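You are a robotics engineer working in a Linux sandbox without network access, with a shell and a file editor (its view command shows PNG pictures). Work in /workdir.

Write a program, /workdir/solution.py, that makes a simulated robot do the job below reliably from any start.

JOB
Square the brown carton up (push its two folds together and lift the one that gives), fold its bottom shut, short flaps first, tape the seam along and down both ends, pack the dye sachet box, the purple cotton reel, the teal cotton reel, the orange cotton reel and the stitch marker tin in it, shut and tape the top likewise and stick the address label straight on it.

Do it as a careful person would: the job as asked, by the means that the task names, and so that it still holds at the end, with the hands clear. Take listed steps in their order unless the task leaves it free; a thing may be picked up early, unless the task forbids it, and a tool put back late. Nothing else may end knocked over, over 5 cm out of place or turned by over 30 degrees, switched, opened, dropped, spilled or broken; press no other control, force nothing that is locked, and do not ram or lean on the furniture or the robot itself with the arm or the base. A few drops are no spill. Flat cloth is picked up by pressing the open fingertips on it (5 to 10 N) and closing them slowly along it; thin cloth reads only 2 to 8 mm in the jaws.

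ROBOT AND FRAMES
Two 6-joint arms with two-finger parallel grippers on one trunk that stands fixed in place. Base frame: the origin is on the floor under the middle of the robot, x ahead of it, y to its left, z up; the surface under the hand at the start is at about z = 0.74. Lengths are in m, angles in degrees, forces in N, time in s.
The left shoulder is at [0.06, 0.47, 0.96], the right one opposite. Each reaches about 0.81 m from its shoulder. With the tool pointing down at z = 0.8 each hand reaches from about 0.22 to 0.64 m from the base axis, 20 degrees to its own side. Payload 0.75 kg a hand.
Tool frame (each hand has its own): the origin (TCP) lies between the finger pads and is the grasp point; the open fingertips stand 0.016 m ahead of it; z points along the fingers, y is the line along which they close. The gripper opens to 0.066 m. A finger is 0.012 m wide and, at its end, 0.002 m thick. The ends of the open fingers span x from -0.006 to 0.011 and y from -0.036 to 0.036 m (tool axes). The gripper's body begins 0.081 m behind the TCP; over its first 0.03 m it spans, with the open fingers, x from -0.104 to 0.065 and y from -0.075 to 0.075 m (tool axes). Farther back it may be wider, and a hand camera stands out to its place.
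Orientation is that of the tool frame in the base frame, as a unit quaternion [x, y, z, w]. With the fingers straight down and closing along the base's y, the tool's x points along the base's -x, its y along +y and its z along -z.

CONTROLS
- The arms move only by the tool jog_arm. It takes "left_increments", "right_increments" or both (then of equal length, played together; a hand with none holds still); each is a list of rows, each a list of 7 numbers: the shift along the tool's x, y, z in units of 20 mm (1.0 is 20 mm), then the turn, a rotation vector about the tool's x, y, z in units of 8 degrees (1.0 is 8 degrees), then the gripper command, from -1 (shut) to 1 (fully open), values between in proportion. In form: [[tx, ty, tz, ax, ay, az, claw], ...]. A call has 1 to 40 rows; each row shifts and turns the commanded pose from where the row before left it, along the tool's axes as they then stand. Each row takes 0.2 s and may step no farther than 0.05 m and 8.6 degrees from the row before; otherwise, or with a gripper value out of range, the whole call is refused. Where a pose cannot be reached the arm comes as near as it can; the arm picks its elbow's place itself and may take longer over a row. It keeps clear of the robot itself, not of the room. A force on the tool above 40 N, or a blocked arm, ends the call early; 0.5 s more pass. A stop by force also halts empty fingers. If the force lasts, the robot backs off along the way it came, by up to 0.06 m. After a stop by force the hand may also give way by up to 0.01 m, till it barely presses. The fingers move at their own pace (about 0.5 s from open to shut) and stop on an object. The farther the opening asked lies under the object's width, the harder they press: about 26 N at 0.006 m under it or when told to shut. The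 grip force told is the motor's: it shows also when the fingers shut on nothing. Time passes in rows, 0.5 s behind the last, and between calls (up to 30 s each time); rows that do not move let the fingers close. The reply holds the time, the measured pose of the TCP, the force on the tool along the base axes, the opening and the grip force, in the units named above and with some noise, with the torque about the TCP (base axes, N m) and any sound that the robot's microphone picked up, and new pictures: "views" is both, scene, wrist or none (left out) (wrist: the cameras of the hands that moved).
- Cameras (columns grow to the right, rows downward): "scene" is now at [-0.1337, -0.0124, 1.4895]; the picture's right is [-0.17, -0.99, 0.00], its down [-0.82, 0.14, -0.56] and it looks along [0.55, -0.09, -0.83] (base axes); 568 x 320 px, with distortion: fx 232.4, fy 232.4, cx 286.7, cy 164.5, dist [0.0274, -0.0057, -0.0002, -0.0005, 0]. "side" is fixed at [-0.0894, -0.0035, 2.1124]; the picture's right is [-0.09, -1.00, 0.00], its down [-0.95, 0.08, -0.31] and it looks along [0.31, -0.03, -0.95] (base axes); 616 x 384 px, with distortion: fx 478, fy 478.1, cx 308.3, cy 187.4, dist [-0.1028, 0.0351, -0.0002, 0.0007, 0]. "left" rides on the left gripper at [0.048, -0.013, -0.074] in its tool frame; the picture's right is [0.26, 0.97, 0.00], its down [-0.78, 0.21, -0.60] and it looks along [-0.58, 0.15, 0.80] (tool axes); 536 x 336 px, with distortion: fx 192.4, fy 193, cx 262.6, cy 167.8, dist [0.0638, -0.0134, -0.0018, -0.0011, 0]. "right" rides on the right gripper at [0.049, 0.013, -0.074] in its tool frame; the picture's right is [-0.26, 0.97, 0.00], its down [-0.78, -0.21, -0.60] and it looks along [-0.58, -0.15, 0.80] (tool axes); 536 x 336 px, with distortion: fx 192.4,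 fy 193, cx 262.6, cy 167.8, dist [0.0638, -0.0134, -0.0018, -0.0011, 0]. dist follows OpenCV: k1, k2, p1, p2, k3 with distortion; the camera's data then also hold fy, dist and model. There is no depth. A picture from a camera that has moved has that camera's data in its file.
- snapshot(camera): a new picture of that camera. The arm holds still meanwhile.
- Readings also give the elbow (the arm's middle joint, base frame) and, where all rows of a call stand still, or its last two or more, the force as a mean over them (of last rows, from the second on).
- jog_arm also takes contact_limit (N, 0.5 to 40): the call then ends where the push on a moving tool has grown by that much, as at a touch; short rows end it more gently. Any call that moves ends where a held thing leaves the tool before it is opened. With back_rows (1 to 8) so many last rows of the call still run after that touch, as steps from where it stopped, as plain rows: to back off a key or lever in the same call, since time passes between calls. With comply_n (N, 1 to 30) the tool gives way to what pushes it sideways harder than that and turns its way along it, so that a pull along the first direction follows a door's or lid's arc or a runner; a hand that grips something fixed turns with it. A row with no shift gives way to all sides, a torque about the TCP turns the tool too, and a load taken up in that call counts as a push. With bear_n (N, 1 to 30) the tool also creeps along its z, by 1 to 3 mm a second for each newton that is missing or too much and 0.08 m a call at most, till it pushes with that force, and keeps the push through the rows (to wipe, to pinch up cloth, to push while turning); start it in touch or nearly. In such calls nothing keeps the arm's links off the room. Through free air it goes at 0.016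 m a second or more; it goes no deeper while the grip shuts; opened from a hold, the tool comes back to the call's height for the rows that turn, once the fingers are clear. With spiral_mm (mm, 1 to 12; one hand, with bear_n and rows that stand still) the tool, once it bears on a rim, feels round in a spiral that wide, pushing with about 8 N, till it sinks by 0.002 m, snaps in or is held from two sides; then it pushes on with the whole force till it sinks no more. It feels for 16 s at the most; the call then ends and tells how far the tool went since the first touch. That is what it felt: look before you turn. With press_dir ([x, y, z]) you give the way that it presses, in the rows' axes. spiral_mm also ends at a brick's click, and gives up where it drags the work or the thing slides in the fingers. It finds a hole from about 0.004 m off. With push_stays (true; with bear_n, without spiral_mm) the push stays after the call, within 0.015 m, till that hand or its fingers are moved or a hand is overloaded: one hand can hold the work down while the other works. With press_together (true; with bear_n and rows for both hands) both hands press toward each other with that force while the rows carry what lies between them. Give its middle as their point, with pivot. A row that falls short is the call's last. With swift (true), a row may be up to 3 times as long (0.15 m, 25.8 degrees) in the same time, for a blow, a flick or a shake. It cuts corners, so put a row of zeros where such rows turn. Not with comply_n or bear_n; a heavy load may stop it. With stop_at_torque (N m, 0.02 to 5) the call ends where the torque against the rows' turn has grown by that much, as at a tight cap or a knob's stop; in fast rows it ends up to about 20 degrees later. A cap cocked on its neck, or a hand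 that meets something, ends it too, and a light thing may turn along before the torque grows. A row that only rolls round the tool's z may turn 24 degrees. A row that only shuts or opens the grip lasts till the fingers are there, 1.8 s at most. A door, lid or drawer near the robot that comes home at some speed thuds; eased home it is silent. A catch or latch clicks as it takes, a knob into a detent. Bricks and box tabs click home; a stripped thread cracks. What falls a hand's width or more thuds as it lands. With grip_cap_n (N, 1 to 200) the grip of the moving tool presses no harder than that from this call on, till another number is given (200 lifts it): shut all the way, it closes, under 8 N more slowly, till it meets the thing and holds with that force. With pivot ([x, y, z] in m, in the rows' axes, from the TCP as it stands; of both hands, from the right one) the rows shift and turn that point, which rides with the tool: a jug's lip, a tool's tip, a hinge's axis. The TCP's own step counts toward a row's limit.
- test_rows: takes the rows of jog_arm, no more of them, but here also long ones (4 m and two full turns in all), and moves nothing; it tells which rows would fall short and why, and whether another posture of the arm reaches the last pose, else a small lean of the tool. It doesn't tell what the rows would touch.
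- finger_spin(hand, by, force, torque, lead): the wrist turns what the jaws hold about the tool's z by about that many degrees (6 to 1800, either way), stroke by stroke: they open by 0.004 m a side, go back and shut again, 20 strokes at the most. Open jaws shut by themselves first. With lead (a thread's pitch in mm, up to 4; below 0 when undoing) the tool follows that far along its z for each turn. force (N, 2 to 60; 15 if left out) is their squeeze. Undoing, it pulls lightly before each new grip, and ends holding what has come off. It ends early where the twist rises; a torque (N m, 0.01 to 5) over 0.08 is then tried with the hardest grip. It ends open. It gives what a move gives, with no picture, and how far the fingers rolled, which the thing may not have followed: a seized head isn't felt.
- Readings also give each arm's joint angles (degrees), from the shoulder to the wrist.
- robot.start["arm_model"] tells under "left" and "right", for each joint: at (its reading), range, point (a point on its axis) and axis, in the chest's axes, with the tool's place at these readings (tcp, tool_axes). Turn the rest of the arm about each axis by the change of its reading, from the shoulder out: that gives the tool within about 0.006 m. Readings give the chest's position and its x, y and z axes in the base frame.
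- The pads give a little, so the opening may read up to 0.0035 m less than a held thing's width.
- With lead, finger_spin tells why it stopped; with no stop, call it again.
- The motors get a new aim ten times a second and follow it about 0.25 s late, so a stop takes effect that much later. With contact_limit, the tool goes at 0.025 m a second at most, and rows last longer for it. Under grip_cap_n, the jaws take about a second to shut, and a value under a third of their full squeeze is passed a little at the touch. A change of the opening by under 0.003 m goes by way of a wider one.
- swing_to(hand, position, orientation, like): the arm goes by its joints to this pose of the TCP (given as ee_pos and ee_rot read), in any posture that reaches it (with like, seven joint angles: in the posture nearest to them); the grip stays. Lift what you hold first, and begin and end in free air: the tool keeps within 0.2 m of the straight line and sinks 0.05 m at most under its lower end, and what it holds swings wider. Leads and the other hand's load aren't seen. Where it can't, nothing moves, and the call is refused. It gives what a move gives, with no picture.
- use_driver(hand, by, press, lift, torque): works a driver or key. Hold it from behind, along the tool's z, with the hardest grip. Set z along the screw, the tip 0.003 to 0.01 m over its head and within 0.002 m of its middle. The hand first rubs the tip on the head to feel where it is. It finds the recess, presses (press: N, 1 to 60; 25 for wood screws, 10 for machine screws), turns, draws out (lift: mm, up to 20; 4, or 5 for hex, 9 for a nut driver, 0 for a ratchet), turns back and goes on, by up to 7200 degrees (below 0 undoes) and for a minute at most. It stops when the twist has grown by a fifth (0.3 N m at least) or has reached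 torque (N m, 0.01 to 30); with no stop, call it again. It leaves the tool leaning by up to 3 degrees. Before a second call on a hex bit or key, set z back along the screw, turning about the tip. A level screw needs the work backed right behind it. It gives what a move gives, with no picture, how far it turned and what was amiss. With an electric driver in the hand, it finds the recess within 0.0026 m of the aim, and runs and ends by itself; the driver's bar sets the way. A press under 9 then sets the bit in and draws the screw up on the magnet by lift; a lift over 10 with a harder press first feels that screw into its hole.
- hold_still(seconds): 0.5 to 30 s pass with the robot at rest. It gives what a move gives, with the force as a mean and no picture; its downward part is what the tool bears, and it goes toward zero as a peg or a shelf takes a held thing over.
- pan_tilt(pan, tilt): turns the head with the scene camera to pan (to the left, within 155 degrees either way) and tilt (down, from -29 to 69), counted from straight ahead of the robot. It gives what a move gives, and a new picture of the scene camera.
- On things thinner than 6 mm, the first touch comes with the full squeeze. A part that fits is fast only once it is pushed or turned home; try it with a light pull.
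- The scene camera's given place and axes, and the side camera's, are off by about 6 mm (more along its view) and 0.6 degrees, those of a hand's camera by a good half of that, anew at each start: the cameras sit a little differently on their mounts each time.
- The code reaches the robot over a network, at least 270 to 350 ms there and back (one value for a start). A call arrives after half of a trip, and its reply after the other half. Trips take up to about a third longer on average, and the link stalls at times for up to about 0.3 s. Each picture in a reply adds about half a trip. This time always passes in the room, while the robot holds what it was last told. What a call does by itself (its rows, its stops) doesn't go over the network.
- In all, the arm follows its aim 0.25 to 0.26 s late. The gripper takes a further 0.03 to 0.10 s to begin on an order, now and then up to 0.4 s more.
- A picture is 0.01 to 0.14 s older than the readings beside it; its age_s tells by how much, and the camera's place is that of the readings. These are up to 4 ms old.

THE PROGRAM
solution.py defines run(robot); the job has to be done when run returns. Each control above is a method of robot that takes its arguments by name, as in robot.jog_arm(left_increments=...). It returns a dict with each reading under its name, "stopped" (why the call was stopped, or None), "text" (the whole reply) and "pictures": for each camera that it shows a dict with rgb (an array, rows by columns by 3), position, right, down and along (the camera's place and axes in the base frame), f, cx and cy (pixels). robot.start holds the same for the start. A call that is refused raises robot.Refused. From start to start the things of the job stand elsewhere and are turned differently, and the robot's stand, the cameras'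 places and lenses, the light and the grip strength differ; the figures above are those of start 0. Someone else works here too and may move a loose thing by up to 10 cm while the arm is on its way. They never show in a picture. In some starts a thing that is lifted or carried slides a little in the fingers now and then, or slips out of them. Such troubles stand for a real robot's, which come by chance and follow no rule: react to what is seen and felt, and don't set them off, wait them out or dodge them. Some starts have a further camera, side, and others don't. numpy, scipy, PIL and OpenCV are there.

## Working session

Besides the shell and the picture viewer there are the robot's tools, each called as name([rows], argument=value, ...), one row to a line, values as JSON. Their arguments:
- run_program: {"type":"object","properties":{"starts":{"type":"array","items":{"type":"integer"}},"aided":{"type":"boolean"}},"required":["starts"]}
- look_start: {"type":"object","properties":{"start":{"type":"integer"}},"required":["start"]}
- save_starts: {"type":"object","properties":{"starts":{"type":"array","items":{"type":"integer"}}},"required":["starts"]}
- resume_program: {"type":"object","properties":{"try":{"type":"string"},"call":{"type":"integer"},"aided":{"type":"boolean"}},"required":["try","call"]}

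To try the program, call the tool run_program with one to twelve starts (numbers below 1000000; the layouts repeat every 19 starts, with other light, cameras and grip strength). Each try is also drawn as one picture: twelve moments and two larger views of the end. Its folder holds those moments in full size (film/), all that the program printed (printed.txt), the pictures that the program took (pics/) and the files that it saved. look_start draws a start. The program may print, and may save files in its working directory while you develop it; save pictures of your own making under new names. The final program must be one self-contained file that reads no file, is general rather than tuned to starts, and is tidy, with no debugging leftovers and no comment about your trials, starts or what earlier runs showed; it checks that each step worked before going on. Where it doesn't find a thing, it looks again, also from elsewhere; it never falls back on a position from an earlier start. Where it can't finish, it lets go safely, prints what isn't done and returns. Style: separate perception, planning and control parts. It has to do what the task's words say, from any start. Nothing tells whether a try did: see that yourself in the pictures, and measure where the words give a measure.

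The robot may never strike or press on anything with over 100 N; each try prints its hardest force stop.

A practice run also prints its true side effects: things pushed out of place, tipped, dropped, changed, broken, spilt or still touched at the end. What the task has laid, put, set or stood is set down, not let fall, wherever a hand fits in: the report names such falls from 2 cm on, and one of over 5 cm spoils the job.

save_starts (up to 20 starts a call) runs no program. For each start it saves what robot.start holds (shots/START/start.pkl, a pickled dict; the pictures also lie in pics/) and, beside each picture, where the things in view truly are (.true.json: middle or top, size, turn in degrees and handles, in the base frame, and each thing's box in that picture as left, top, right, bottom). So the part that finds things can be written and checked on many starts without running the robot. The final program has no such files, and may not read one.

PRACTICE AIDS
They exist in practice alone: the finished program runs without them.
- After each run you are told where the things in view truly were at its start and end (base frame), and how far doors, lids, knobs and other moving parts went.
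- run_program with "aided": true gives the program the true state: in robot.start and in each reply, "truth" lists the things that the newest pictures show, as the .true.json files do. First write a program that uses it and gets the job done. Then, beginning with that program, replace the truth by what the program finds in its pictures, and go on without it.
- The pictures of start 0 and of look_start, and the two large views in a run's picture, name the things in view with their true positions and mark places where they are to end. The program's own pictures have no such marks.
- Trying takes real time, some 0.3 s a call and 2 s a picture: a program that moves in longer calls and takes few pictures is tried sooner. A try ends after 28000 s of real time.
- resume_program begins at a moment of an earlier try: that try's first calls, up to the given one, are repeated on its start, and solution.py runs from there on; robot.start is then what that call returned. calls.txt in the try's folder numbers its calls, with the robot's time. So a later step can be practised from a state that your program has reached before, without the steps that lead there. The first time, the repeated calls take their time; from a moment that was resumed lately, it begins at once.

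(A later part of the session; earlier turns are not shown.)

```bash
cd /workdir; sed -n 401,760p dev/src/3_planning.py
```

```text
def item_grasp(side, name, place, tilt, obstacles):
    """The pose that takes a thing with the most room for a hand and its joints, and its ease."""
    yaws = (0, 180) if name in TURNS else range(0, 360, 15)
    poses = [place @ turn(Z, yaw) @ item_grip(name, tilt) for yaw in yaws]
    return max(((pose, min(grasp_ease(side, pose, wide_enough(name), obstacles), 4)) for pose in poses),
               key=lambda entry: entry[1] - abs(joints_for(side, entry[0])[5]) / 400)


def packing_way(carton, name):
    """The poses that take a thing from above the flaps down to its slot."""
    along, across, height, yaw, tilt = SLOTS[name]
    floor = carton.pose @ shift(z=-WALL / 2 - CARD / 2)
    return [floor @ placed(x, across, z, yaw) @ item_grip(name, tilt)
            for x, z in ((min(along, -0.02), WALL + FLAP + 0.012), (along, height + 0.06), (along, height))]


# ---- Taping --------------------------------------------------------------------------
# The right hand draws the gun from the carton's +x end to its -x end.

GUN_WEIGHT, GUN_CENTRE = 4.5, np.array([0.03, 0.0, 0.0])


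def handle_grip(slant):
    """The TCP's pose in the gun's frame, the fingers slanted towards the roller."""
    return aimed((-0.055, GUN_HANDLE[1], -0.008), sin(slant) * X - cos(slant) * Z, X)


# Lifted, the gun sinks in the fingers until its handle lies against the hand.
HANGING_GRIP = handle_grip(49)


def gun_grasp(place, obstacles):
    """The TCP's pose on the lying gun that is nearest to the hanging grip."""
    for slant, askew in sorted(grid((44, 35, 25, 15, 5), (0, -5, 5, -10, 10, -14, 14)), key=lambda pair: 2 * abs(pair[1]) - pair[0]):
        grip = handle_grip(slant)
        pose = place @ shift(z=GUN_SIZE[2] / 2) @ placed(*origin(grip), askew) @ shift(*-origin(grip)) @ grip
        if path_margin("right", between(shift(z=0.17) @ pose, pose, 8)) > 3 and clearance(arm_points("right", joints_for("right", pose), hand_points()), obstacles) > 0.012:
            return pose
    raise Unreachable("the right hand cannot grasp the tape gun")


def gun_view(place, grasp):
    """Where the hand's camera has the gun in view before it is taken."""
    return shift(*0.04 * place[:3, 0] + 0.15 * Z) @ grasp


def gun_load(grip):
    def drum(centre, radius, half, count):
        return np.array([centre + (radius * cos(angle), radius * sin(angle), side)
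                         for angle in np.arange(count) * 360 / count for side in (-half, half)])

    outline = np.vstack([grid((-0.15, -0.1), (-0.028, -0.006), (-0.016, 0.016)), drum(GUN_HUB, ROLL_RADIUS, 0.025, 12),
                         drum(GUN_ROLLER, ROLLER_RADIUS, 0.028, 6), [(0.09, -0.052, -0.029)]])
    return Load(GUN_WEIGHT, apply(inverse(grip), GUN_CENTRE), apply(inverse(grip), outline))


def roller_goal(rim, grip, along, height, lean, push=(0.0, 0.0), aside=0.0):
    """The roller's axle across the seam; the handle leans forward from upright; push is along and up."""
    gun = aimed((along, aside, height), -Y, sin(lean) * X - cos(lean) * Z) @ shift(*-GUN_ROLLER)
    return Goal(gun @ grip, np.array([push[0], 0, push[1]]), apply(inverse(grip), GUN_ROLLER)).within(rim)


def roller_goals(rim, grip, stages):
    return [roller_goal(rim, grip, *stage) for stage in stages]


TAPE_BESIDE = (0.12, 0.03, 0, (0, 0), -0.16)
TAPE_READY = [(0.145, -0.01, 0, (0, 0), -0.11), (0.145, -0.035, -2)]
TAPE_FAR_WALL = [(0.135, -0.045, -4), (0.128, -0.045, -4, (-9, 0)), (0.128, 0.0, -4, (-9, 0))]
TAPE_FAR_HALF = [(0.127, 0.012, -2, (-5, 0)), (0.122, 0.022, 2, (-1, 0)), (0.104, 0.02, 6), (0.102, 0.015, 8, (-1, -10)),
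                 (0.06, 0.015, 14, (-1, -10)), (0.0, 0.015, 16, (-1, -10))]
TAPE_NEAR_HALF = [(-0.115, 0.015, 20, (-1, -10)), (-0.14, 0.012, 26, (0, -3))]
TAPE_NEAR_WALL = [(-0.145, 0.005, 47), (-0.138, 0.0, 54), (-0.128, 0.0, 57, (9, -1)), (-0.128, -0.04, 57, (9, 0))]
TAPE_CUT = [(-0.126, -0.048, 38, (12, 0))]
TAPE_LEAVE = [(-0.135, -0.05, 40), (-0.15, -0.04, 40), (-0.15, 0.05, 35)]


def seam_hold(rim, along=-0.075):
    """Holds both long flaps down near the end where the tape finishes."""
    return [press_goal(rim, np.array([along, 0, height]), X, 45, force)
            for height, force in ((0.1, 0), (0.06, 0), (0.0, 16))]


def side_hold(rim):
    """Holds the carton beside the gun's way."""
    return [press_goal(rim, np.array([-0.01, aside, height]), -Y, 50, force)
            for aside, height, force in ((0.09, 0.05, 0), (0.06, 0.015, 0), (0.06, 0.0, 20))]


# ---- The label -----------------------------------------------------------------------
# Its frame has x from the end that stands out of the feeder to the other end.

LABEL_ON_RIM = shift(y=0.03)
PINCHED = 0.014 - LABEL_LENGTH / 2


def label_goals(frame, askew, stages):
    """The left hand's fingers above one another; a stage gives their tips' place along and above the label, their pitch and the opening."""
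    return [Goal(shift(along, 0, height) @ turn(Z, askew) @ fingertips((0, 0, 0), cos(pitch) * X - sin(pitch) * Z, -Y), opening=opening).within(frame)
            for along, height, pitch, opening in stages]


LABEL_APPROACH = [(PINCHED - 0.04, 0.06, 19, 0.02), (PINCHED - 0.03, 0, 19, 0.02)]
LABEL_PINCH = [(PINCHED, 0, 19, 0.02)] + [(PINCHED, 0, 19, 0.0)] * 4
LABEL_PEEL = [(PINCHED - 0.005, 0.02, 19, 0.0), (PINCHED - 0.01, 0.05, 19, 0.0), (PINCHED - 0.03, 0.11, 15, 0.0)]
LABEL_ARRIVE = [(-0.034, 0.1, 15, 0.0), (-0.034, 0.06, 15, 0.0)]
LABEL_LAY = [(-0.034, 0.044, 15, 0.0), (-0.039, 0.03, 17, 0.0), (-0.0425, 0.016, 21, 0.0), (PINCHED, 0.007, 26, 0.0)]
LABEL_LEAVE = [(PINCHED, 0.01, 26, 0.008)] * 3 + [(-0.072, 0.012, 31, 0.008), (-0.085, 0.03, 34, 0.008), (-0.09, 0.07, 30, 0.008)]
LABEL_LOAD = Load(0.0, np.zeros(3), grid((-0.038, 0.038), (0, 0.03), (0.06, 0.11)))


def smoothing_goals(frame, stages):
    """The right hand's fingertips side by side on the label; a stage gives their place along and above it, and their force."""
    return [replace(press_goal(frame, np.array([along, 0, height]), -X, 30, force), opening=0.045) for along, height, force in stages]


SMOOTH_READY = [(0.11, 0.07, 0)]
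SMOOTH_HOLD = [(0.02, 0.04, 0), (0.02, 0.012, 0), (0.02, 0, 18)]
SMOOTH_RUB = [(0.02, 0, 6), (-0.052, 0, 6), (0.058, 0, 6), (0.058, 0.015, 0)]


# ---- Choosing the places of the work -------------------------------------------------

@dataclass(frozen=True)
class Sweep:
    """What some work needs round its place: the hands' poses, and points that hands, gun and carton pass through."""
    paths: list
    points: np.ndarray

    @classmethod
    def of(cls, cartons, *works, held=()):
        """Each work is a path of goals for one hand or both; held lists the points of what the right one holds in the last."""
        paths, points = [], [place_points(carton.panels(), *edge_points(carton.panels(), 0.02)[:2]) for carton in cartons]
        for work in works:
            for side, goals in work.items():
                paths.append((side, [goal.pose for goal in goals]))
                for row in straight_rows({side: goals[0]}, {side: goals}, (0.03, 12))[side]:
                    points.append(apply(row.pose, hand_points(row.opening or 0.0)))
                    if work is works[-1] and len(held):
                        points.append(apply(row.pose, held))
        points = np.vstack(points)
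        return cls(paths, points[np.unique(np.round(points / 0.012), axis=0, return_index=True)[1]])

    def margin(self, place):
        return min(path_margin(side, [place @ pose for pose in poses]) for side, poses in self.paths)

    def room(self, place, obstacles):
        return clearance(apply(place, self.points), obstacles)


@cache
def squaring_sweep():
    bed = np.eye(4)
    tube = lying_carton(bed, 87)
    return Sweep.of([lying_carton(bed, skew) for skew in (FLAT_SKEW, 45, 87)],
                    fold_goals(bed, sum(unfolding(FLAT_SKEW), []) + FOLD_LEAVE),
                    wall_goals(standing_up(tube, tube)[0]))


def on_table(upper, lower):
    """The standing carton, in the frame of its place."""
    carton = replace(standing_carton(np.eye(4), lower), upper=upper)
    return replace(carton, pose=shift(z=-TABLE) @ carton.pose)


@cache
def packing_sweep():
    tube, upright, spread = on_table((0,) * 4, (0,) * 4), on_table((0,) * 4, SHUT), on_table((-80, 0, -80, 0), SHUT)
    slots = [{"left": [Goal(pose) for pose in packing_way(upright, name)]} for name in ITEMS]
    return Sweep.of([tube, upright, spread], wall_goals(standing_up(tube, tube)[3]), wall_goals(turning_upright(upright, upright)[3]),
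                    spreading_goals(upright.rim, sum(long_flap_spread(), [])), *slots,
                    *(short_flap_goals(sum(short_flap_fold(carton.rim), [])) for carton in (tube, upright)))


@cache
def taping_sweep(bottom_up):
    carton = on_table(SHUT, (0,) * 4 if bottom_up else SHUT)
    rim = carton.rim
    works = [short_flap_goals(short_flap_carry(rim, rim)[1]), long_flap_goals(rim, sum(long_flap_fold(0 if bottom_up else SPREAD), [])),
             {"left": seam_hold(rim)}, {"left": side_hold(rim)}]
    if bottom_up:
        works.append(wall_goals(turning_upright(carton, carton)[0]))
    stages = [TAPE_BESIDE] + TAPE_READY + TAPE_FAR_WALL + TAPE_FAR_HALF + TAPE_NEAR_HALF + TAPE_NEAR_WALL + TAPE_CUT + TAPE_LEAVE
    return Sweep.of([carton], *works, {"right": roller_goals(rim, HANGING_GRIP, stages)}, held=gun_load(HANGING_GRIP).points)


@cache
def peeling_sweep(askew):
    return Sweep.of([], {"left": label_goals(shift(z=LABEL_HEIGHT - TABLE), askew, LABEL_APPROACH + LABEL_PINCH + LABEL_PEEL)})


@cache
def labelling_sweep(askew):
    carton = on_table(SHUT, SHUT)
    label = carton.rim @ LABEL_ON_RIM
    return Sweep.of([carton], {"left": label_goals(label, askew, LABEL_ARRIVE + LABEL_LAY + LABEL_LEAVE)},
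                    {"left": seam_hold(carton.rim, -0.095)[1:]}, {"right": smoothing_goals(label, SMOOTH_READY + SMOOTH_HOLD + SMOOTH_RUB)})


def flat_outline(bed):
    return apply(bed, grid(np.linspace(0.001 - HALF_LENGTH, 2 * HALF_WIDTH + HALF_LENGTH, 20), np.linspace(-1, 1, 14) * (WALL / 2 + FLAP), (CARD,)))


def footprint(place):
    return apply(place, grid(np.linspace(-1, 1, 12) * HALF_LENGTH, np.linspace(-1, 1, 9) * HALF_WIDTH, (0.02,)))


def overhang(place, table):
    return max(0.0, table.corners()[:, 0].min() - footprint(place)[:, 0].min())


def best_place(sweep, candidates, fixed, cost):
    """The place at the least cost among those that leave the joints and the sweep the most room."""
    def merit(place):
        ease = min(sweep.margin(place) / 6, 1)
        return -np.inf if ease < 0 else min(ease, sweep.room(place, fixed) / 0.018) - cost(place)
    best = max(candidates, key=merit)
    if sweep.margin(best) < 0:
        raise Unreachable("there is no place on the table where both arms can work")
    return best


def places_on(xs, ys, yaws):
    return [placed(x, y, TABLE, yaw) for x, y, yaw in grid(xs, ys, yaws)]


@dataclass(frozen=True)
class Stations:
    """Where the carton is squared, where it is stood and packed, and where its bottom and its top are taped."""
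    bed: np.ndarray
    pack: np.ndarray
    bottom: np.ndarray
    top: np.ndarray

    def busy(self, bed=None):
        """The points near the table that the work passes through; bed is where the carton lies, if it still does."""
        points = [apply(self.pack, packing_sweep().points), apply(self.bottom, taping_sweep(True).points)]
        points += [footprint(place) for place in between(self.pack, self.bottom, 6)]
        if bed is not None:
            points += [apply(self.bed, squaring_sweep().points), flat_outline(blend(bed, self.bed, 0.5)), flat_outline(self.bed)]
        points = np.vstack(points)
        return points[points[:, 2] < TABLE + REEL[2] + 0.015]


def choose_bed(bed, places):
    """Where the flat carton is best squared: where it lies, if that will do."""
    fixed = bulks(places, *ITEMS) + [BASE_PLATE]
    beds = [bed] + places_on(np.arange(0.315, 0.45, 0.01), np.arange(-0.19, 0.06, 0.02), (-90,))
    return best_place(squaring_sweep(), beds, fixed, lambda place: 0.45 * (place is not bed) + 0.5 * apart(place, bed)[0])


def choose_stations(bed, places, table):
    fixed = bulks(places, *ITEMS) + [BASE_PLATE]
    pack = best_place(packing_sweep(), places_on(np.arange(0.28, 0.345, 0.01), np.arange(-0.03, 0.025, 0.01), (-97, -90, -84)), fixed,
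                      lambda place: 4 * overhang(place, table) + 2 * origin(place)[1])
    candidates = places_on(np.arange(0.31, 0.365, 0.005), np.arange(-0.115, -0.05, 0.01), (-42, -39, -36, -33))
    bottom, top = (best_place(taping_sweep(bottom_up), candidates, fixed, lambda place: overhang(place, table) + origin(place)[1])
                   for bottom_up in (True, False))
    return Stations(choose_bed(bed, places), pack, bottom, top)


def choose_labelling(place, places, table):
    """How far askew the fingers take the label, and where the carton stands meanwhile: at its present place, if that will do."""
    fixed, feeder = bulks(places) + [BASE_PLATE], places["address label"]

    def merit(option):
        askew, spot = option
        peeling, labelling = peeling_sweep(askew), labelling_sweep(askew)
        ease = min(peeling.margin(feeder) / 6, peeling.room(feeder, [block(spot, (2 * HALF_LENGTH, 2 * HALF_WIDTH, WALL + 2 * CARD))]) / 0.02, 1)
        if ease > 0:
            ease = min(ease, labelling.margin(spot) / 6, labelling.room(spot, fixed) / 0.012)
        return ease - abs(askew) / 80 - 0.3 * (spot is not place) - 0.5 * apart(spot, place)[0] - 4 * overhang(spot, table)

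    spots = [place] + places_on(np.arange(0.3, 0.39, 0.02), np.arange(-0.27, -0.06, 0.02), (heading(place),))
    return max(itertools.product(range(10, -41, -10), spots), key=merit)


# ---- Moving things out of the way ----------------------------------------------------

TILTS = (0, -12, 12, -24, 24, -35, 35, -45, -6, 6, -18, 18, -30, 30, -40, 21, -21)
AMPLE = 2


@dataclass(frozen=True)
class Transfer:
    """A thing to be moved to a spot, by which hand at what tilt, and how easily it is taken."""
    name: str
    spot: np.ndarray
    side: str
    tilt: float
    ease: float


@dataclass(frozen=True)
class Clearing:
    """Plans where the things wait: out of the busy points, and where they can be taken for packing."""
    busy: np.ndarray
    table: Box
    carton: Box
    open_carton: Box

    def fine(self, name, places, ease=1.3):
        """Whether a thing can stay where it is."""
        packed = list(ITEMS)[:list(ITEMS).index(name) + 1]
        around = bulks(places, *packed) + [BASE_PLATE, self.open_carton]
        return (clearance(self.busy, bulk(name, places[name])) > 0.008
                and item_grasp("left", name, places[name], SLOTS[name][4], around)[1] >= ease)

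    def spots(self, name, places, for_good):
        """Free places for a thing, those with room all round first; for good, they are clear of the work."""
        near, left = self.table.corners()[:, 0].min(), self.table.corners()[:, 1].max()
        others, spots = bulks(places, name) + [self.carton], []
        best = np.array([0.35, 0.2 if for_good else 0.0, TABLE])
        for spot in places_on(np.arange(near + 0.015, 0.6, 0.015), np.arange(left - 0.03, best[1] - 0.2, -0.015), (0, 45, 90, 135) if name in TURNS else (0,)):
            outline = apply(spot, grid((-1, 0, 1), (-1, 0, 1), (0.1, 0.5)) * ITEMS[name] * (0.5, 0.5, 1))
            gaps = np.array([clearance(self.busy, bulk(name, spot)) - 0.018 if for_good else 1, clearance(outline, others) - 0.008,
                             left - outline[:, 1].max(), outline[:, 0].min() - near + 0.015])
            if gaps.min() > 0:
                spots.append((np.minimum(gaps, 0.022).sum() - 0.03 * length(origin(spot) - best), spot))
        return [spot for _, spot in sorted(spots, key=lambda entry: -entry[0])][:80]

    def transfer(self, side, name, places):
        """The left hand puts a thing where it is fine; the right one puts it where the left one can take it with ease."""
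        around = bulks(places, name) + [BASE_PLATE, self.carton]
        eases = {}
        for tilt in TILTS:
            eases[tilt] = min(item_grasp(side, name, places[name], tilt, around)[1], AMPLE)
            if list(eases.values()).count(AMPLE) == 3:
                break
        tilts = [tilt for tilt in sorted(eases, key=lambda tilt: -eases[tilt]) if eases[tilt] > 0][:3]
        good = [other for other in ITEMS if other in places and other != name and self.fine(other, places)]

        def serves(spot):
            after = {**places, name: spot}
            if side == "right":
                return item_grasp("left", name, spot, 0, around)[1] >= AMPLE
            return all(self.fine(other, after) for other in [name] + good if length(origin(after[other]) - origin(spot)) < 0.16)

        for spot in filter(serves, self.spots(name, places, side == "left") if tilts else []):
            for tilt in tilts:
                if item_grasp(side, name, spot, tilt, around)[1] >= 1.2:
                    return Transfer(name, spot, side, tilt, eases[tilt])
        return None

    def next_transfer(self, places):
        """The thing to move next; None if none need or can be moved."""
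        misplaced = [name for name in ITEMS if name in places and not self.fine(name, places, 0.8)]
        options = {}
        for name in misplaced:
            options["left", name] = self.transfer("left", name, places)
            if options["left", name] and options["left", name].ease >= AMPLE:
                return options["left", name]
        if max((option.ease for option in options.values() if option), default=0) < 1.3:
            for name in misplaced:
                around = bulks(places, name) + [BASE_PLATE, self.carton]
                if all(item_grasp("left", name, places[name], tilt, around)[1] < 1.3 for tilt in TILTS):
                    options["right", name] = self.transfer("right", name, places)
        return max(filter(None, options.values()), key=lambda option: option.ease, default=None)
```

```bash
cd /workdir; cat dev/src/4_control.py; cat dev/harness.py
```

```text
# ======================================================================================
# Control
# ======================================================================================

# The joints are soft: degrees by which they give way under the arm's own weight, under
# friction, and for each newton metre that the tool exerts.
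SAG = np.array([0.0, 1.68, 1.8, 5.9, 1.14, 0.0])
FRICTION = np.array([0.16, 0.21, 0.17, 0.17, 0.14, 0.12])
LOAD_FRICTION = np.array([0.0, 0.97, 0.71, 0.0, 1.3, 0.0])
SOFTNESS = np.array([0.74, 0.2, 0.2, 0.7, 0.3, 4.0])

ROW_SHIFT, ROW_TURN, CALL_ROWS = 0.02, 8.0, 40
LONGEST_ROW = (0.048, 8.3)


def lever(axes, points, place, force):
    """The torque about each joint of a force at a place."""
    return np.sum(np.cross(place - points, force) * axes, axis=1)


class Hand:
    """One arm: where it is meant to be, and the command that brings its soft joints there.

    The offsets of its joints hold everywhere. The trim, found by its readings, and the bias,
    found by touch, hold for the work at hand.
    """

    def __init__(self, side):
        self.side = side
        self.offsets = np.zeros(6)
        self.goal = None
        self.joints = None
        self.commanded = None
        self.sense = np.zeros(6)
        self.trim = np.zeros(6)
        self.bias = np.zeros(3)
        self.load = None

    def yield_of(self, joints, goal):
        """Degrees by which each joint stays behind its command, and its band of friction."""
        pose, axes, points = chain(self.side, joints)
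        weight = (1.155 * lever(axes, points, points[2], -Z) * (np.arange(6) < 2)
                  + 0.064 * lever(axes, points, points[3], -Z)
                  + lever(axes, points, points[3] + 0.1 * pose[:3, 2], -Z))
        torque = lever(axes, points, apply(pose, goal.contact), goal.push)
        if self.load is not None:
            torque += lever(axes, points, apply(pose, self.load.centre), self.load.weight * Z)
        return SOFTNESS * torque - SAG * weight, FRICTION + LOAD_FRICTION * np.abs(weight)

    def command(self, goal):
        """Makes a goal the present one and returns the pose to command for it."""
        joints = joints_for(self.side, goal.pose)
        self.sense = np.clip(self.sense + 5 * (joints - self.joints), -1, 1)
        self.goal, self.joints = goal, joints
        behind, friction = self.yield_of(joints, goal)
        return shift(*self.bias) @ tool_pose(self.side, joints - self.offsets + behind + self.sense * friction + self.trim)


class Arms:
    """Moves both arms along paths of goals, given in true base coordinates."""

    def __init__(self, robot):
        self.robot = robot
        self.reading = robot.start
        self.hands = {side: Hand(side) for side in SIDES}
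        self.sounds = []
        for side, hand in self.hands.items():
            hand.goal = Goal(self.pose(side), opening=FULL_OPENING)
            self._adopt_reading(side)

    # ---- Readings

    def read_pose(self, side):
        pose = shift(*self.reading[f"{side}_ee_pos"])
        pose[:3, :3] = Rotation.from_quat(self.reading[f"{side}_ee_rot"]).as_matrix()
        return pose

    def pose(self, side):
        """Where the TCP truly is."""
        hand = self.hands[side]
        return shift(*-hand.bias) @ tool_pose(side, joints_for(side, self.read_pose(side)) + hand.offsets)

    def goal(self, side):
        return self.hands[side].goal

    def opening(self, side):
        return self.reading[f"{side}_opening"]

    def snapshot(self, camera):
        """A new picture, and the joint readings of the arm that carries its camera."""
        reply = self.robot.snapshot(camera=camera)
        joints = joints_for(camera, self.read_pose(camera)) if camera in SIDES else None
        return reply["pictures"][camera], joints

    # ---- Moves

    def turn_head(self, pan, tilt):
        self._call(self.robot.pan_tilt, pan=pan, tilt=tilt)

    def wait(self, seconds):
        self._call(self.robot.hold_still, seconds=seconds)

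    def swing(self, side, pose):
        """Lets the robot find its own way through free air to a pose."""
        hand = self.hands[side]
        hand.joints, hand.sense, hand.trim = joints_for(side, pose), np.zeros(6), np.zeros(6)
        target = hand.command(Goal(pose, opening=hand.goal.opening))
        self._call(self.robot.swing_to, hand=side, position=origin(target).tolist(),
                   orientation=Rotation.from_matrix(target[:3, :3]).as_quat().tolist(),
                   like=np.insert(hand.joints, 2, 0.0).tolist())
        hand.commanded = target

    def move(self, pace=BRISK, **paths):
        """Moves one hand or both in straight lines through the given goals or poses."""
        self._play(straight_rows({side: self.goal(side) for side in paths}, paths, pace))

    def travel(self, obstacles, **poses):
        """Moves one hand or both by their joints, round the obstacles and a hand that stays."""
        for side, hand in self.hands.items():
            if side in poses:
                hand.trim, hand.bias = np.zeros(6), np.zeros(3)
            else:
                obstacles = obstacles + hand_bulk(hand.goal.pose) + (hand.load.bulk(hand.goal.pose) if hand.load else [])
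        self._play({side: joint_rows(side, self.goal(side), pose, obstacles, self.hands[side].load)
                    for side, pose in poses.items()})

    def grip(self, rows=4, **openings):
        self._play({side: [replace(self.goal(side), opening=opening)] * rows for side, opening in openings.items()})

    def settle(self, *sides, within=0.0025):
        """Trims the commands of hands in free air until they read as being at their goals."""
        for _ in range(3):
            off = [side for side in sides if apart(self.pose(side), self.goal(side).pose)[0] > within]
            if not off:
                return
            for side in off:
                hand = self.hands[side]
                error = np.clip(hand.joints - joints_for(side, self.pose(side)), -1.5, 1.5)
                hand.trim += error
                hand.sense = np.where(np.abs(error) > 0.05, np.sign(error), hand.sense)
            self._play({side: [self.goal(side)] * 2 for side in off})

    def touch(self, **goals):
        """Lowers the hands till they stop following, and takes their goals to be at that height."""
        for side in goals:
            self.hands[side].bias = 0.004 * Z
        self.move(GENTLE, **goals)
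        free = list(goals)
        for _ in range(8):
            heights = {side: origin(self.read_pose(side))[2] for side in free}
            for side in free:
                self.hands[side].bias -= 0.0025 * Z
            self._play({side: [self.goal(side)] for side in free})
            free = [side for side in free if heights[side] - origin(self.read_pose(side))[2] > 0.001]
            if not free:
                break
        else:
            raise Failure("the fingers did not meet what they were to touch")
        for side in goals:
            self.hands[side].bias += (origin(self.pose(side)) - origin(self.goal(side).pose))[2] * Z
        say("      touch", *(f"{side[0]} {1000 * self.hands[side].bias[2]:.1f}" for side in goals))  #DEV

    def _adopt_reading(self, side):
        """Takes the pose that a hand reads as its goal and command."""
        hand = self.hands[side]
        hand.bias = np.zeros(3)
        hand.goal = Goal(self.pose(side), opening=hand.goal.opening)
        hand.joints, hand.commanded = joints_for(side, hand.goal.pose), self.read_pose(side)
        hand.sense, hand.trim = np.zeros(6), np.zeros(6)

    def _call(self, control, **arguments):
        try:
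            self.reading = control(**arguments)
        except self.robot.Refused as refusal:
            raise Unreachable(f"the robot refused a move ({refusal})") from refusal
        for line in self.reading["text"].splitlines():
            if line.startswith("heard:"):
                self.sounds += [sound.strip() for sound in line[len("heard:"):].split(",")]

    def _play(self, rows):
        """Plays one goal per row for each hand, split further where the robot's limits ask for it."""
        for side, goals in rows.items():
            check_path(side, [goal.pose for goal in goals], self.hands[side].joints)
        increments = {side: [] for side in rows}
        for index in range(max(map(len, rows.values()))):
            goals = {side: path[min(index, len(path) - 1)] for side, path in rows.items()}
            spans = {side: (self.hands[side].commanded, self.hands[side].command(goal)) for side, goal in goals.items()}
            parts = int(max(np.max(np.divide(apart(*span), LONGEST_ROW)) for span in spans.values())) + 1
            for side, (start, end) in spans.items():
                stops = [blend(start, end, part / parts) for part in range(parts + 1)]
                for step in (inverse(a) @ b for a, b in itertools.pairwise(stops)):
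                    claw = np.clip(2 * goals[side].opening / FULL_OPENING - 1, -1, 1)
                    increments[side].append([*origin(step) / ROW_SHIFT, *twist(step) / ROW_TURN, claw])
                self.hands[side].commanded = end
        for first in range(0, len(increments[next(iter(rows))]), CALL_ROWS):
            self._call(self.robot.jog_arm, **{f"{side}_increments": np.array(table[first:first + CALL_ROWS]).tolist()
                                              for side, table in increments.items()})
            if self.reading["stopped"] or "out of reach" in self.reading["text"]:
                self._recover()

    def _recover(self):
        """After a move that ended early, makes both hands stay where they are."""
        reason = self.reading["stopped"] or "a pose was out of reach"
        for side in SIDES:
            self._adopt_reading(side)
        for side in SIDES:
            try:
                self.swing(side, self.goal(side).pose)
            except Unreachable:
                self._adopt_reading(side)
        raise Failure(reason.split(";")[0])


# ---- development harness (not part of the final program) ----
import pickle, base64, traceback, sys, time as _time, builtins
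np.set_printoptions(precision=4, suppress=True, linewidth=220)
_LOG = open("log.txt", "w")
def say(*a):
    _LOG.write(" ".join(str(x) for x in a) + "\n"); _LOG.flush()
def _pack(o):
    if isinstance(o, (_Rec,)): return None
    if isinstance(o, dict): return {k: _pack(v) for k, v in o.items() if k != "pictures"}
    if isinstance(o, (list, tuple, set)): return type(o)(_pack(v) for v in o)
    if type(o).__name__ in globals() and hasattr(o, "__dict__"): return {"__c": type(o).__name__, "d": _pack(vars(o))}
    return o
def _unpack(o):
    if isinstance(o, dict) and "__c" in o:
        x = object.__new__(globals()[o["__c"]]); x.__dict__.update(_unpack(o["d"])); return x
    if isinstance(o, dict): return {k: _unpack(v) for k, v in o.items()}
    if isinstance(o, (list, tuple, set)): return type(o)(_unpack(v) for v in o)
    return o
def _carton(T):
    o = [n[13:].replace(" flap", "").replace("bottom", "B").replace("top", "T").replace(" wall", "W").replace("front", "f").replace("back", "b").replace("left", "l").replace("right", "r").replace(" ", "") + "=%.0f" % t["now"] for n, t in T.items() if n.startswith("brown carton ") and "now" in t and abs(t["now"]) > 1.5]
    c, i = T.get("brown carton"), T.get("brown carton inside")
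    return (f"in {i['top']} yaw {i['yaw']} " if i else "") + (f"tilt {c['tilt']} " if c else "") + " ".join(sorted(o))
class _Rec:
    def __init__(s, robot, n):
        s.robot, s.start, s.Refused, s.n, s.log, s.job, s.last = robot, robot.start, robot.Refused, n, [], None, robot.start
    def __getattr__(s, name):
        def call(**kw):
            if WATCH and name == "jog_arm": kw.setdefault("views", WATCH)
            s.n += 1
            try: r = getattr(s.robot, name)(**kw)
            except s.Refused as e: say(s.n, "REFUSED", name, e); raise
            s.last = r
            f = sys._getframe(1); where = []
            while f and len(where) < 2:
                if not f.f_code.co_qualname.startswith(("Arms", "run", "_", "<")) and "<" not in f.f_code.co_name: where.append(f"{f.f_code.co_name}:{f.f_lineno}")
                f = f.f_back
            pics = {c: dict(p, rgb=cv2.imencode(".png", p["rgb"])[1].tobytes()) for c, p in (r.get("pictures") or {}).items()}
            job = s.job
            s.log.append(dict(n=s.n, name=name, where=where, r={k: v for k, v in r.items() if k != "pictures"}, pics=pics,
                              cal=job and _pack(job.calibration), goal=job and {h: _pack(job.arms.goal(h)) for h in SIDES}))
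            if ("survey" in str(where) or where[0].startswith("travel") or name == "snapshot" and not WATCH) and not r.get("stopped") and "out of reach" not in r["text"]: return r
            line = f"{s.n} t{r.get('time_s',0):.0f} {where[0] if where else ''} {name[:4]}"
            if name == "snapshot": line += " " + kw["camera"]
            for h in SIDES:
                if job and (h + "_increments" in kw or kw.get("hand") == h):
                    job.arms.reading = r; p, g = job.arms.pose(h), job.arms.goal(h).pose
                    line += f" | {h[0]} {np.round(origin(p), 3)} e{np.round((origin(p) - origin(g)) * 1000).astype(int)} r{apart(p, g)[1]:.1f}"
                    if job.arms.goal(h).push.any(): line += f" F{np.round(r[h + '_wrist_force']).astype(int)} T{length(r[h + '_wrist_torque']):.2f}"
                    if job.arms.goal(h).opening < 0.065: line += f" o{r[h + '_opening']:.4f}"
            say(line)
            for l in r["text"].split("\n"):
                if not l.startswith(("time_s", "left_", "right_", "chest", "head", "left joints", "right joints", "stops so")) and l.strip() and l not in ("stopped: None", "taken"): say("    TEXT", l[:200])
            T = {t["name"]: t for t in r.get("truth", [])}
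            if pics and T and "survey" not in str(where) and _carton(T) not in ("", getattr(s, "_said", None)): s._said = _carton(T); say("      TRUE", s._said)
            return r
        call.__name__ = name
        return call
def print(*a):
    say("PRINT", *a); builtins.print(*a)
def run(robot):
    state = _unpack(pickle.loads(base64.b64decode(STATE))) if STATE else None
    rec = _Rec(robot, state["n"] if state else 0); marks = {}
    if state:
        job = state["job"]; job.arms.robot = rec; job.arms.reading = robot.start
        for k, v in vars(Job(rec)).items(): job.__dict__.setdefault(k, v)
    else: job = Job(rec)
    rec.job = job
    try:
        for k, (name, step) in enumerate(job.steps() + [("end", lambda: None)]):
            if state and k < state["k"]: continue
            marks[k] = dict(k=k, n=rec.n, name=name, job=_pack(job))
            if k >= STOP: break
            say(f"== {k} {name} (call {rec.n})"); job.persist(step, TRIES)
        if "extra" in globals():
            extra(job); marks[99] = dict(k=99, n=rec.n, name="extra", job=_pack(job))
    except Exception as e:
        say("EXC", type(e).__name__, str(e)[:130], "@", " ".join(f"{x.name}:{x.lineno}" for x in traceback.extract_tb(e.__traceback__)[2:]))
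    finally:
        pickle.dump(dict(log=rec.log, marks=marks, job=_pack(job)), open("log.pkl", "wb"))
def gun_state(job):
    if not job.arms.robot.start.get("truth"): return say("   >>", job.arms.sounds)
    job.look("right"); g = {t["name"]: t for t in job.arms.robot.last.get("truth", [])}.get("red tape gun")
    if not g: return say("   >>", job.arms.sounds)
    d = np.array(g["handles"][0]) - g["centre"]; G0 = job.arms.pose("right") @ inverse(job.gun_grip)
    def res(x):
        G = spin(x) @ G0
        return np.r_[(G[:3, :3] @ [-0.0934, -0.017, 0] - d) * 1000, np.degrees(np.arccos(np.clip(G[2, 2], -1, 1))) - g["tilt"], wrap(heading(G) - g["yaw"]) * np.hypot(G[0, 0], G[1, 0]) * 0.5]
    G = spin(least_squares(res, np.zeros(3) + 0.1).x) @ G0; G[:3, 3] = np.array(g["centre"])
    i = {t["name"]: t for t in job.arms.robot.last.get("truth", [])}.get("brown carton inside")
    L = inverse(job.carton.rim) @ G; B = inverse(job.carton.rim) @ G0
    say("   >> roller", np.round(apply(L, GUN_ROLLER) * 1000).astype(int), "believed", np.round(apply(B, GUN_ROLLER) * 1000).astype(int), "lean %.0f" % np.degrees(np.arctan2(L[0, 0], -L[2, 0])), job.arms.sounds)
```

```bash
cd /workdir; sed -n 1,300p dev/src/5_job.py
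```

```text
# ======================================================================================
# The job
# ======================================================================================

HEAD = (-10.0, 52.0)
UNSEEN = [block(shift(0.4, 0, TABLE), (1.0, 2.0, 0.14))]
LOW_THINGS = block(shift(0.4, 0, TABLE), (1.0, 2.0, 0.05))
THINGS = ("leaflet", "address label", "tape gun", *sorted(ITEMS, key=lambda name: "reel" not in name))
WIDTHS = {"tape gun": 0.023, **{name: size[1] for name, size in ITEMS.items()}}


@dataclass(frozen=True)
class Hold:
    """What a hand holds, a place for it on the table, and the hand's way down to that place."""
    name: str
    place: np.ndarray
    way: list


class Job:
    """The steps of the job, and what is known of the table."""

    def __init__(self, robot):
        self.arms = Arms(robot)
        self.calibration = Calibration()
        self.table = self.stations = None
        self.carton, self.doubts = None, []
        self.places, self.holds, self.packed = {}, {}, []
        self.gun_grip = HANGING_GRIP

    def steps(self):
        """What each step does, and the step."""
        return [("look round", self.survey), ("draw the carton into reach", self.draw_in),
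                ("square the carton", self.square), ("stand it on its top", self.stand_up),
                ("fold the bottom's short flaps", lambda: self.fold_short_flaps(self.stations.bottom)),
                ("fold the bottom's long flaps", self.fold_long_flaps), ("tape the bottom", self.tape),
                ("turn the carton upright", self.turn_upright), ("open the top wide", self.spread_long_flaps),
                *((f"pack the {name}", partial(self.pack, name)) for name in ITEMS),
                ("fold the top's short flaps", lambda: self.fold_short_flaps(self.stations.top)),
                ("fold the top's long flaps", self.fold_long_flaps), ("tape the top", self.tape),
                ("stick the label on", self.label), ("take the hands clear", self.let_go)]

    def persist(self, step, tries=6):
        """Makes room and does a step; where that fails, frees the hands, looks at things afresh and tries again."""
        for attempt in range(tries):
            try:
                if attempt:
                    self.let_go()
                    self.take_stock()
                self.make_room()
                return step()
            except Failure as failure:
                if attempt == tries - 1:
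                    raise
                print(f"Trying again: {failure}.")
                say("   @", *(f"{x.name}:{x.lineno}" for x in traceback.extract_tb(failure.__traceback__)[1:4]))  #DEV

    # ---- Getting about

    def obstacles(self, *without):
        if self.stations is None:
            return UNSEEN + [BASE_PLATE]
        return bulks(self.places, *without) + [BASE_PLATE, self.carton.bulk()]

    def travel(self, **poses):
        self.arms.travel(self.obstacles() + [LOW_THINGS], **poses)

    def approach(self, paths):
        """Takes the hands to the beginning of their paths and along them."""
        self.travel(**{side: path[0].pose for side, path in paths.items()})
        self.arms.grip(rows=2, **{side: path[0].opening for side, path in paths.items()})
        self.arms.move(STEADY, **paths)
        self.arms.settle(*paths)

    def let_go(self):
        """Puts back what the hands hold, and takes them out of the way."""
        arms = self.arms
        for side in [side for side in self.holds if not self.grips(side, self.holds[side].name)]:
            print(f"The {self.holds.pop(side).name} has slipped from the fingers.")
            arms.hands[side].load = None
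        low = [side for side in SIDES if clearance(apply(arms.goal(side).pose, hand_points()), self.obstacles()) < 0.03]
        for side in low:
            if arms.hands[side].load is None:
                arms.grip(**{side: max(0.05, arms.goal(side).opening)})
        for side in low:
            with suppress(Unreachable):
                arms.move(STEADY, **{side: shift(z=0.08) @ arms.goal(side).pose @ shift(z=-0.015)})
        for side in list(self.holds):
            self.put_back(side)
        for side in SIDES:
            self.travel(**{side: HOME[side]})

    # ---- Looking

    def look(self, camera):
        return self.calibration.correct(Shot(camera, *self.arms.snapshot(camera)))

    def survey(self):
        """Calibrates arms and cameras on the flat carton, finds the things and chooses where to work."""
        arms = self.arms
        for side in SIDES:
            arms.swing(side, HOME[side])
        arms.grip(rows=1, left=FULL_OPENING, right=FULL_OPENING)
        arms.turn_head(*HEAD)
        shots = [self.look("scene")]
        self.calibration.balance(shots)
        flat = search_carton([self.calibration.correct(shots[0])], lying_carton(placed(0.35, -0.1, TABLE, -90)), 0.25, range(-40, 41, 4))
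        middle, views = origin(flat.pose), {}
        for side in SIDES:
            beside = np.array([0.38, middle[1] + 0.37 * OUTWARD[side], TABLE])
            poses = calibration_poses(side, middle + 0.04 * OUTWARD[side] * Y)
            for pose in poses + [lookout(side, beside, [beside + (-0.1, 0, 0.32)], UNSEEN)]:
                arms.travel(UNSEEN, **{side: pose})
                shots.append(self.look(side))
            views[side] = [shots[0], shots[-1]]
            arms.travel(UNSEEN, **{side: HOME[side]})
        self.calibration.balance(shots)
        self.carton, misfits = self.calibration.solve(shots, flat)
        if not confirmed(shots, self.carton, misfits):
            raise Failure("the flat carton is not to be seen")
        for side in SIDES:
            arms.hands[side].offsets = self.calibration.offsets[side]
        self.table = table_top(shots[0])
        y = origin(self.carton.bed())[1]
        for name in THINGS:
            centre, radius = {"leaflet": ((0.55, y - 0.07), 0.15), "tape gun": ((0.42, y - 0.42), 0.2)}.get(name, ((0.38, y + 0.32), 0.3))
            self.notice(name, views["right" if name == "tape gun" else "left"], centre, radius)
        self.seek_missing()
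        self.stations = choose_stations(self.carton.bed(), self.places, self.table)
        say("   stations", *((origin(p)[:2], round(heading(p))) for p in (self.carton.bed(), *vars(self.stations).values())))  #DEV

    def take_stock(self):
        """Finds the carton and the things anew."""
        if self.stations is not None:
            self.observe_carton()
            self.seek_missing()

    def notice(self, name, shots, centre, radius):
        """Notes the place of a thing if the pictures show it."""
        place = find(shots, name, centre, radius, bulks(self.places, name) + [BASE_PLATE, self.carton.bulk()])
        say("   ", name, None if place is None else (origin(place)[:2].round(3).tolist(), round(heading(place))), "%.2f" % find.score)  #DEV
        if place is not None:
            self.places[name] = place
        return place is not None

    def review(self, shots):
        """Notes the new places of the things that the pictures show to have been moved."""
        for name in [name for name in THINGS[1:] if name in self.places]:
            centre = origin(self.places[name])
            if find(shots, name, centre, 0.012, self.obstacles(name)) is None:
                self.notice(name, shots, centre, 0.13)

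    def seek_missing(self):
        for name in THINGS:
            if name not in [*self.places, *self.packed]:
                self.seek(name)

    def seek(self, name):
        """Looks for a thing all over the table."""
        for side in sorted(SIDES, key=lambda side: (side == "right") != (name in ("tape gun", "leaflet"))):
            for x, y in ((0.42, 0.25), (0.3, 0.1), (0.5, 0.08), (0.3, 0.38), (0.52, 0.38)):
                target = np.array([x, y * OUTWARD[side] - 0.1 * (side == "right"), TABLE])
                eyes = [target + (-back, 0, up) for up in (0.26, 0.32) for back in (0.04, 0.1)]
                with suppress(Unreachable):
                    self.travel(**{side: lookout(side, target, eyes, self.obstacles(), self.arms.goal(side).pose)})
                if self.notice(name, [self.look(side)], target, 0.2):
                    return
            self.travel(**{side: HOME[side]})
        raise Failure(f"the {name} is nowhere to be seen")

    def sight(self, name, side):
        """Looks at a thing from near by, and returns the small motion from its expected place to the true one."""
        expected = self.places.pop(name)
        if self.notice(name, [self.look(side)], origin(expected), 0.12):
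            self.places[name] = self.places[name] @ turn(Z, 180 * (apart(self.places[name], expected)[1] > 90))
            distance, angle = apart(self.places[name], expected)
            if distance < 0.012 and angle < 10:
                return self.places[name] @ inverse(expected)
        raise Failure(f"the {name} is not where it was")

    def expect(self, carton, *others):
        """Before the carton is handled: checks that it is still there, and notes what it should and may become."""
        there = covers([self.look("scene")], self.carton)
        say("      before", covers.last)  #DEV
        there = True  #DEV
        if not there:
            raise Failure("the carton is not where it was")
        self.carton, self.doubts = carton, [*others, self.carton]

    def observe_carton(self):
        """Looks at the carton with all three cameras and updates its model."""
        middle = origin(self.carton.pose)
        for back in (0.06, -0.02):
            eyes = {side: [(middle[0] - back, middle[1] + out * OUTWARD[side], middle[2] + up)
                           for out, up in ((0.2, 0.22), (0.26, 0.24), (0.34, 0.26))] for side in SIDES}
            shots = self.look_at(middle, eyes)
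            carton = locate_carton(shots, [self.carton, *self.doubts])
            if carton is not None:
                say("   carton", origin(carton.pose), round(heading(carton.pose), 1), round(carton.skew, 1), np.round(carton.upper))  #DEV
                self.carton, self.doubts = carton, []
                self.review(shots)
                return
        raise Failure("the carton is not to be seen as it should be")

    def look_at(self, target, eyes):
        """Pictures from the head, and from each hand at one of its eyes."""
        self.arms.grip(rows=1, **{side: FULL_OPENING for side in eyes if self.arms.hands[side].load is None})
        self.travel(**{side: lookout(side, target, eyes[side], self.obstacles(), self.arms.goal(side).pose) for side in eyes})
        return [self.look(camera) for camera in (*eyes, "scene")]

    # ---- Loose things

    def grips(self, side, name):
        """Whether the fingers are as far apart as a thing is wide."""
        return abs(self.arms.opening(side) - WIDTHS[name] + 0.0017) < 0.005

    def take(self, side, name, load, lift):
        """Closes a hand that is at its grasp, and lifts the thing."""
        arms, grasp = self.arms, self.arms.goal(side).pose
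        arms.grip(**{side: 0.0})
        place = self.places.pop(name)
        if not self.grips(side, name):
            raise Failure(f"the fingers did not close on the {name}")
        self.holds[side] = Hold(name, place, [shift(z=lift) @ grasp, grasp])
        arms.hands[side].load = load
        arms.move(CAREFUL, **{side: shift(z=lift) @ grasp})

    def set_down(self, side, way, opening):
        """Lowers what a hand holds along a way, and opens the hand."""
        arms = self.arms
        self.travel(**{side: way[0]})
        arms.move(CAREFUL, **{side: way[1:-1] + [shift(z=0.012) @ way[-1]]})
        arms.hands[side].load = None
        arms.move(GENTLE, **{side: way[-1]})
        if not self.grips(side, self.holds[side].name):
            raise Failure(f"the {self.holds[side].name} is no longer in the hand")
        arms.grip(**{side: opening})
        del self.holds[side]

    def put_back(self, side):
        hold = self.holds[side]
        self.set_down(side, hold.way, wide_enough(hold.name) if hold.name in ITEMS else FULL_OPENING)
        self.places[hold.name] = hold.place
        self.arms.move(STEADY, **{side: [hold.way[-1] @ shift(z=-0.04), hover(hold.way[-1])]})

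    def pick(self, side, name, tilt):
        arms = self.arms
        grasp, ease = item_grasp(side, name, self.places[name], tilt, self.obstacles(name))
        say("   pick", name, tilt, round(ease, 1), side)  #DEV
        if ease < 0:
            raise Unreachable(f"the {side} hand cannot get at the {name}")
        self.travel(**{side: hover(grasp)})
        arms.grip(rows=1, **{side: FULL_OPENING})
        grasp = self.sight(name, side) @ grasp
        arms.move(STEADY, **{side: grasp @ shift(z=-0.045)})
        arms.settle(side)
        self.sight(name, side)
        arms.grip(rows=1, **{side: wide_enough(name)})
        arms.move(GENTLE, **{side: grasp})
        self.take(side, name, ITEM_LOAD, 0.06)

    def make_room(self):
        """Moves the things that are in the way of the work, or that could not be taken for packing."""
        for _ in range(3 * len(ITEMS) if self.stations else 0):
            upright = self.carton.lower == SHUT
            open_carton = self.carton if upright else standing_carton(self.stations.pack, SHUT).with_flaps(long=SPREAD)
            busy = self.stations.busy(self.carton.bed() if self.carton.lying else None)
            transfer = Clearing(busy, self.table, self.carton.bulk(), open_carton.bulk()).next_transfer(self.places)
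            if transfer is None:
                return
            name, side = transfer.name, transfer.side
            self.travel(**{other: HOME[other] for other in SIDES if other != side})
            self.pick(side, name, transfer.tilt)
            pose, _ = item_grasp(side, name, transfer.spot, transfer.tilt, self.obstacles())
            self.holds[side] = Hold(name, transfer.spot, [shift(z=0.06) @ pose, pose])
            self.put_back(side)

    def pack(self, name):
        arms = self.arms
        if name not in self.packed:
            self.travel(right=HOME["right"])
            self.pick("left", name, SLOTS[name][4])
            way = packing_way(self.carton, name)
            self.set_down("left", way, ITEMS[name][1] + 0.008)
            self.packed.append(name)
            arms.move(STEADY, left=way[1])
            arms.move(STEADY, left=Goal(way[0], opening=FULL_OPENING))
            self.look("left")  #DEV
            say("   ", [(t["name"][:6], np.round(apply(inverse(self.carton.pose), np.array(t["centre"])) * 1000 + (0, 0, 52)).astype(int).tolist(), t.get("tilt")) for t in self.arms.robot.last.get("truth", []) if t["name"] in self.packed[-1:]])  #DEV
        if len(self.packed) == len(ITEMS):
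            self.observe_carton()

    # ---- Erecting and folding

    def drag(self, top, motion):
        """Slides the carton over the table, pressing on a frame on its top."""
        approach, touch, drag, leave = sliding_goals(top, motion @ top)
        self.travel(left=HOME["left"])
```

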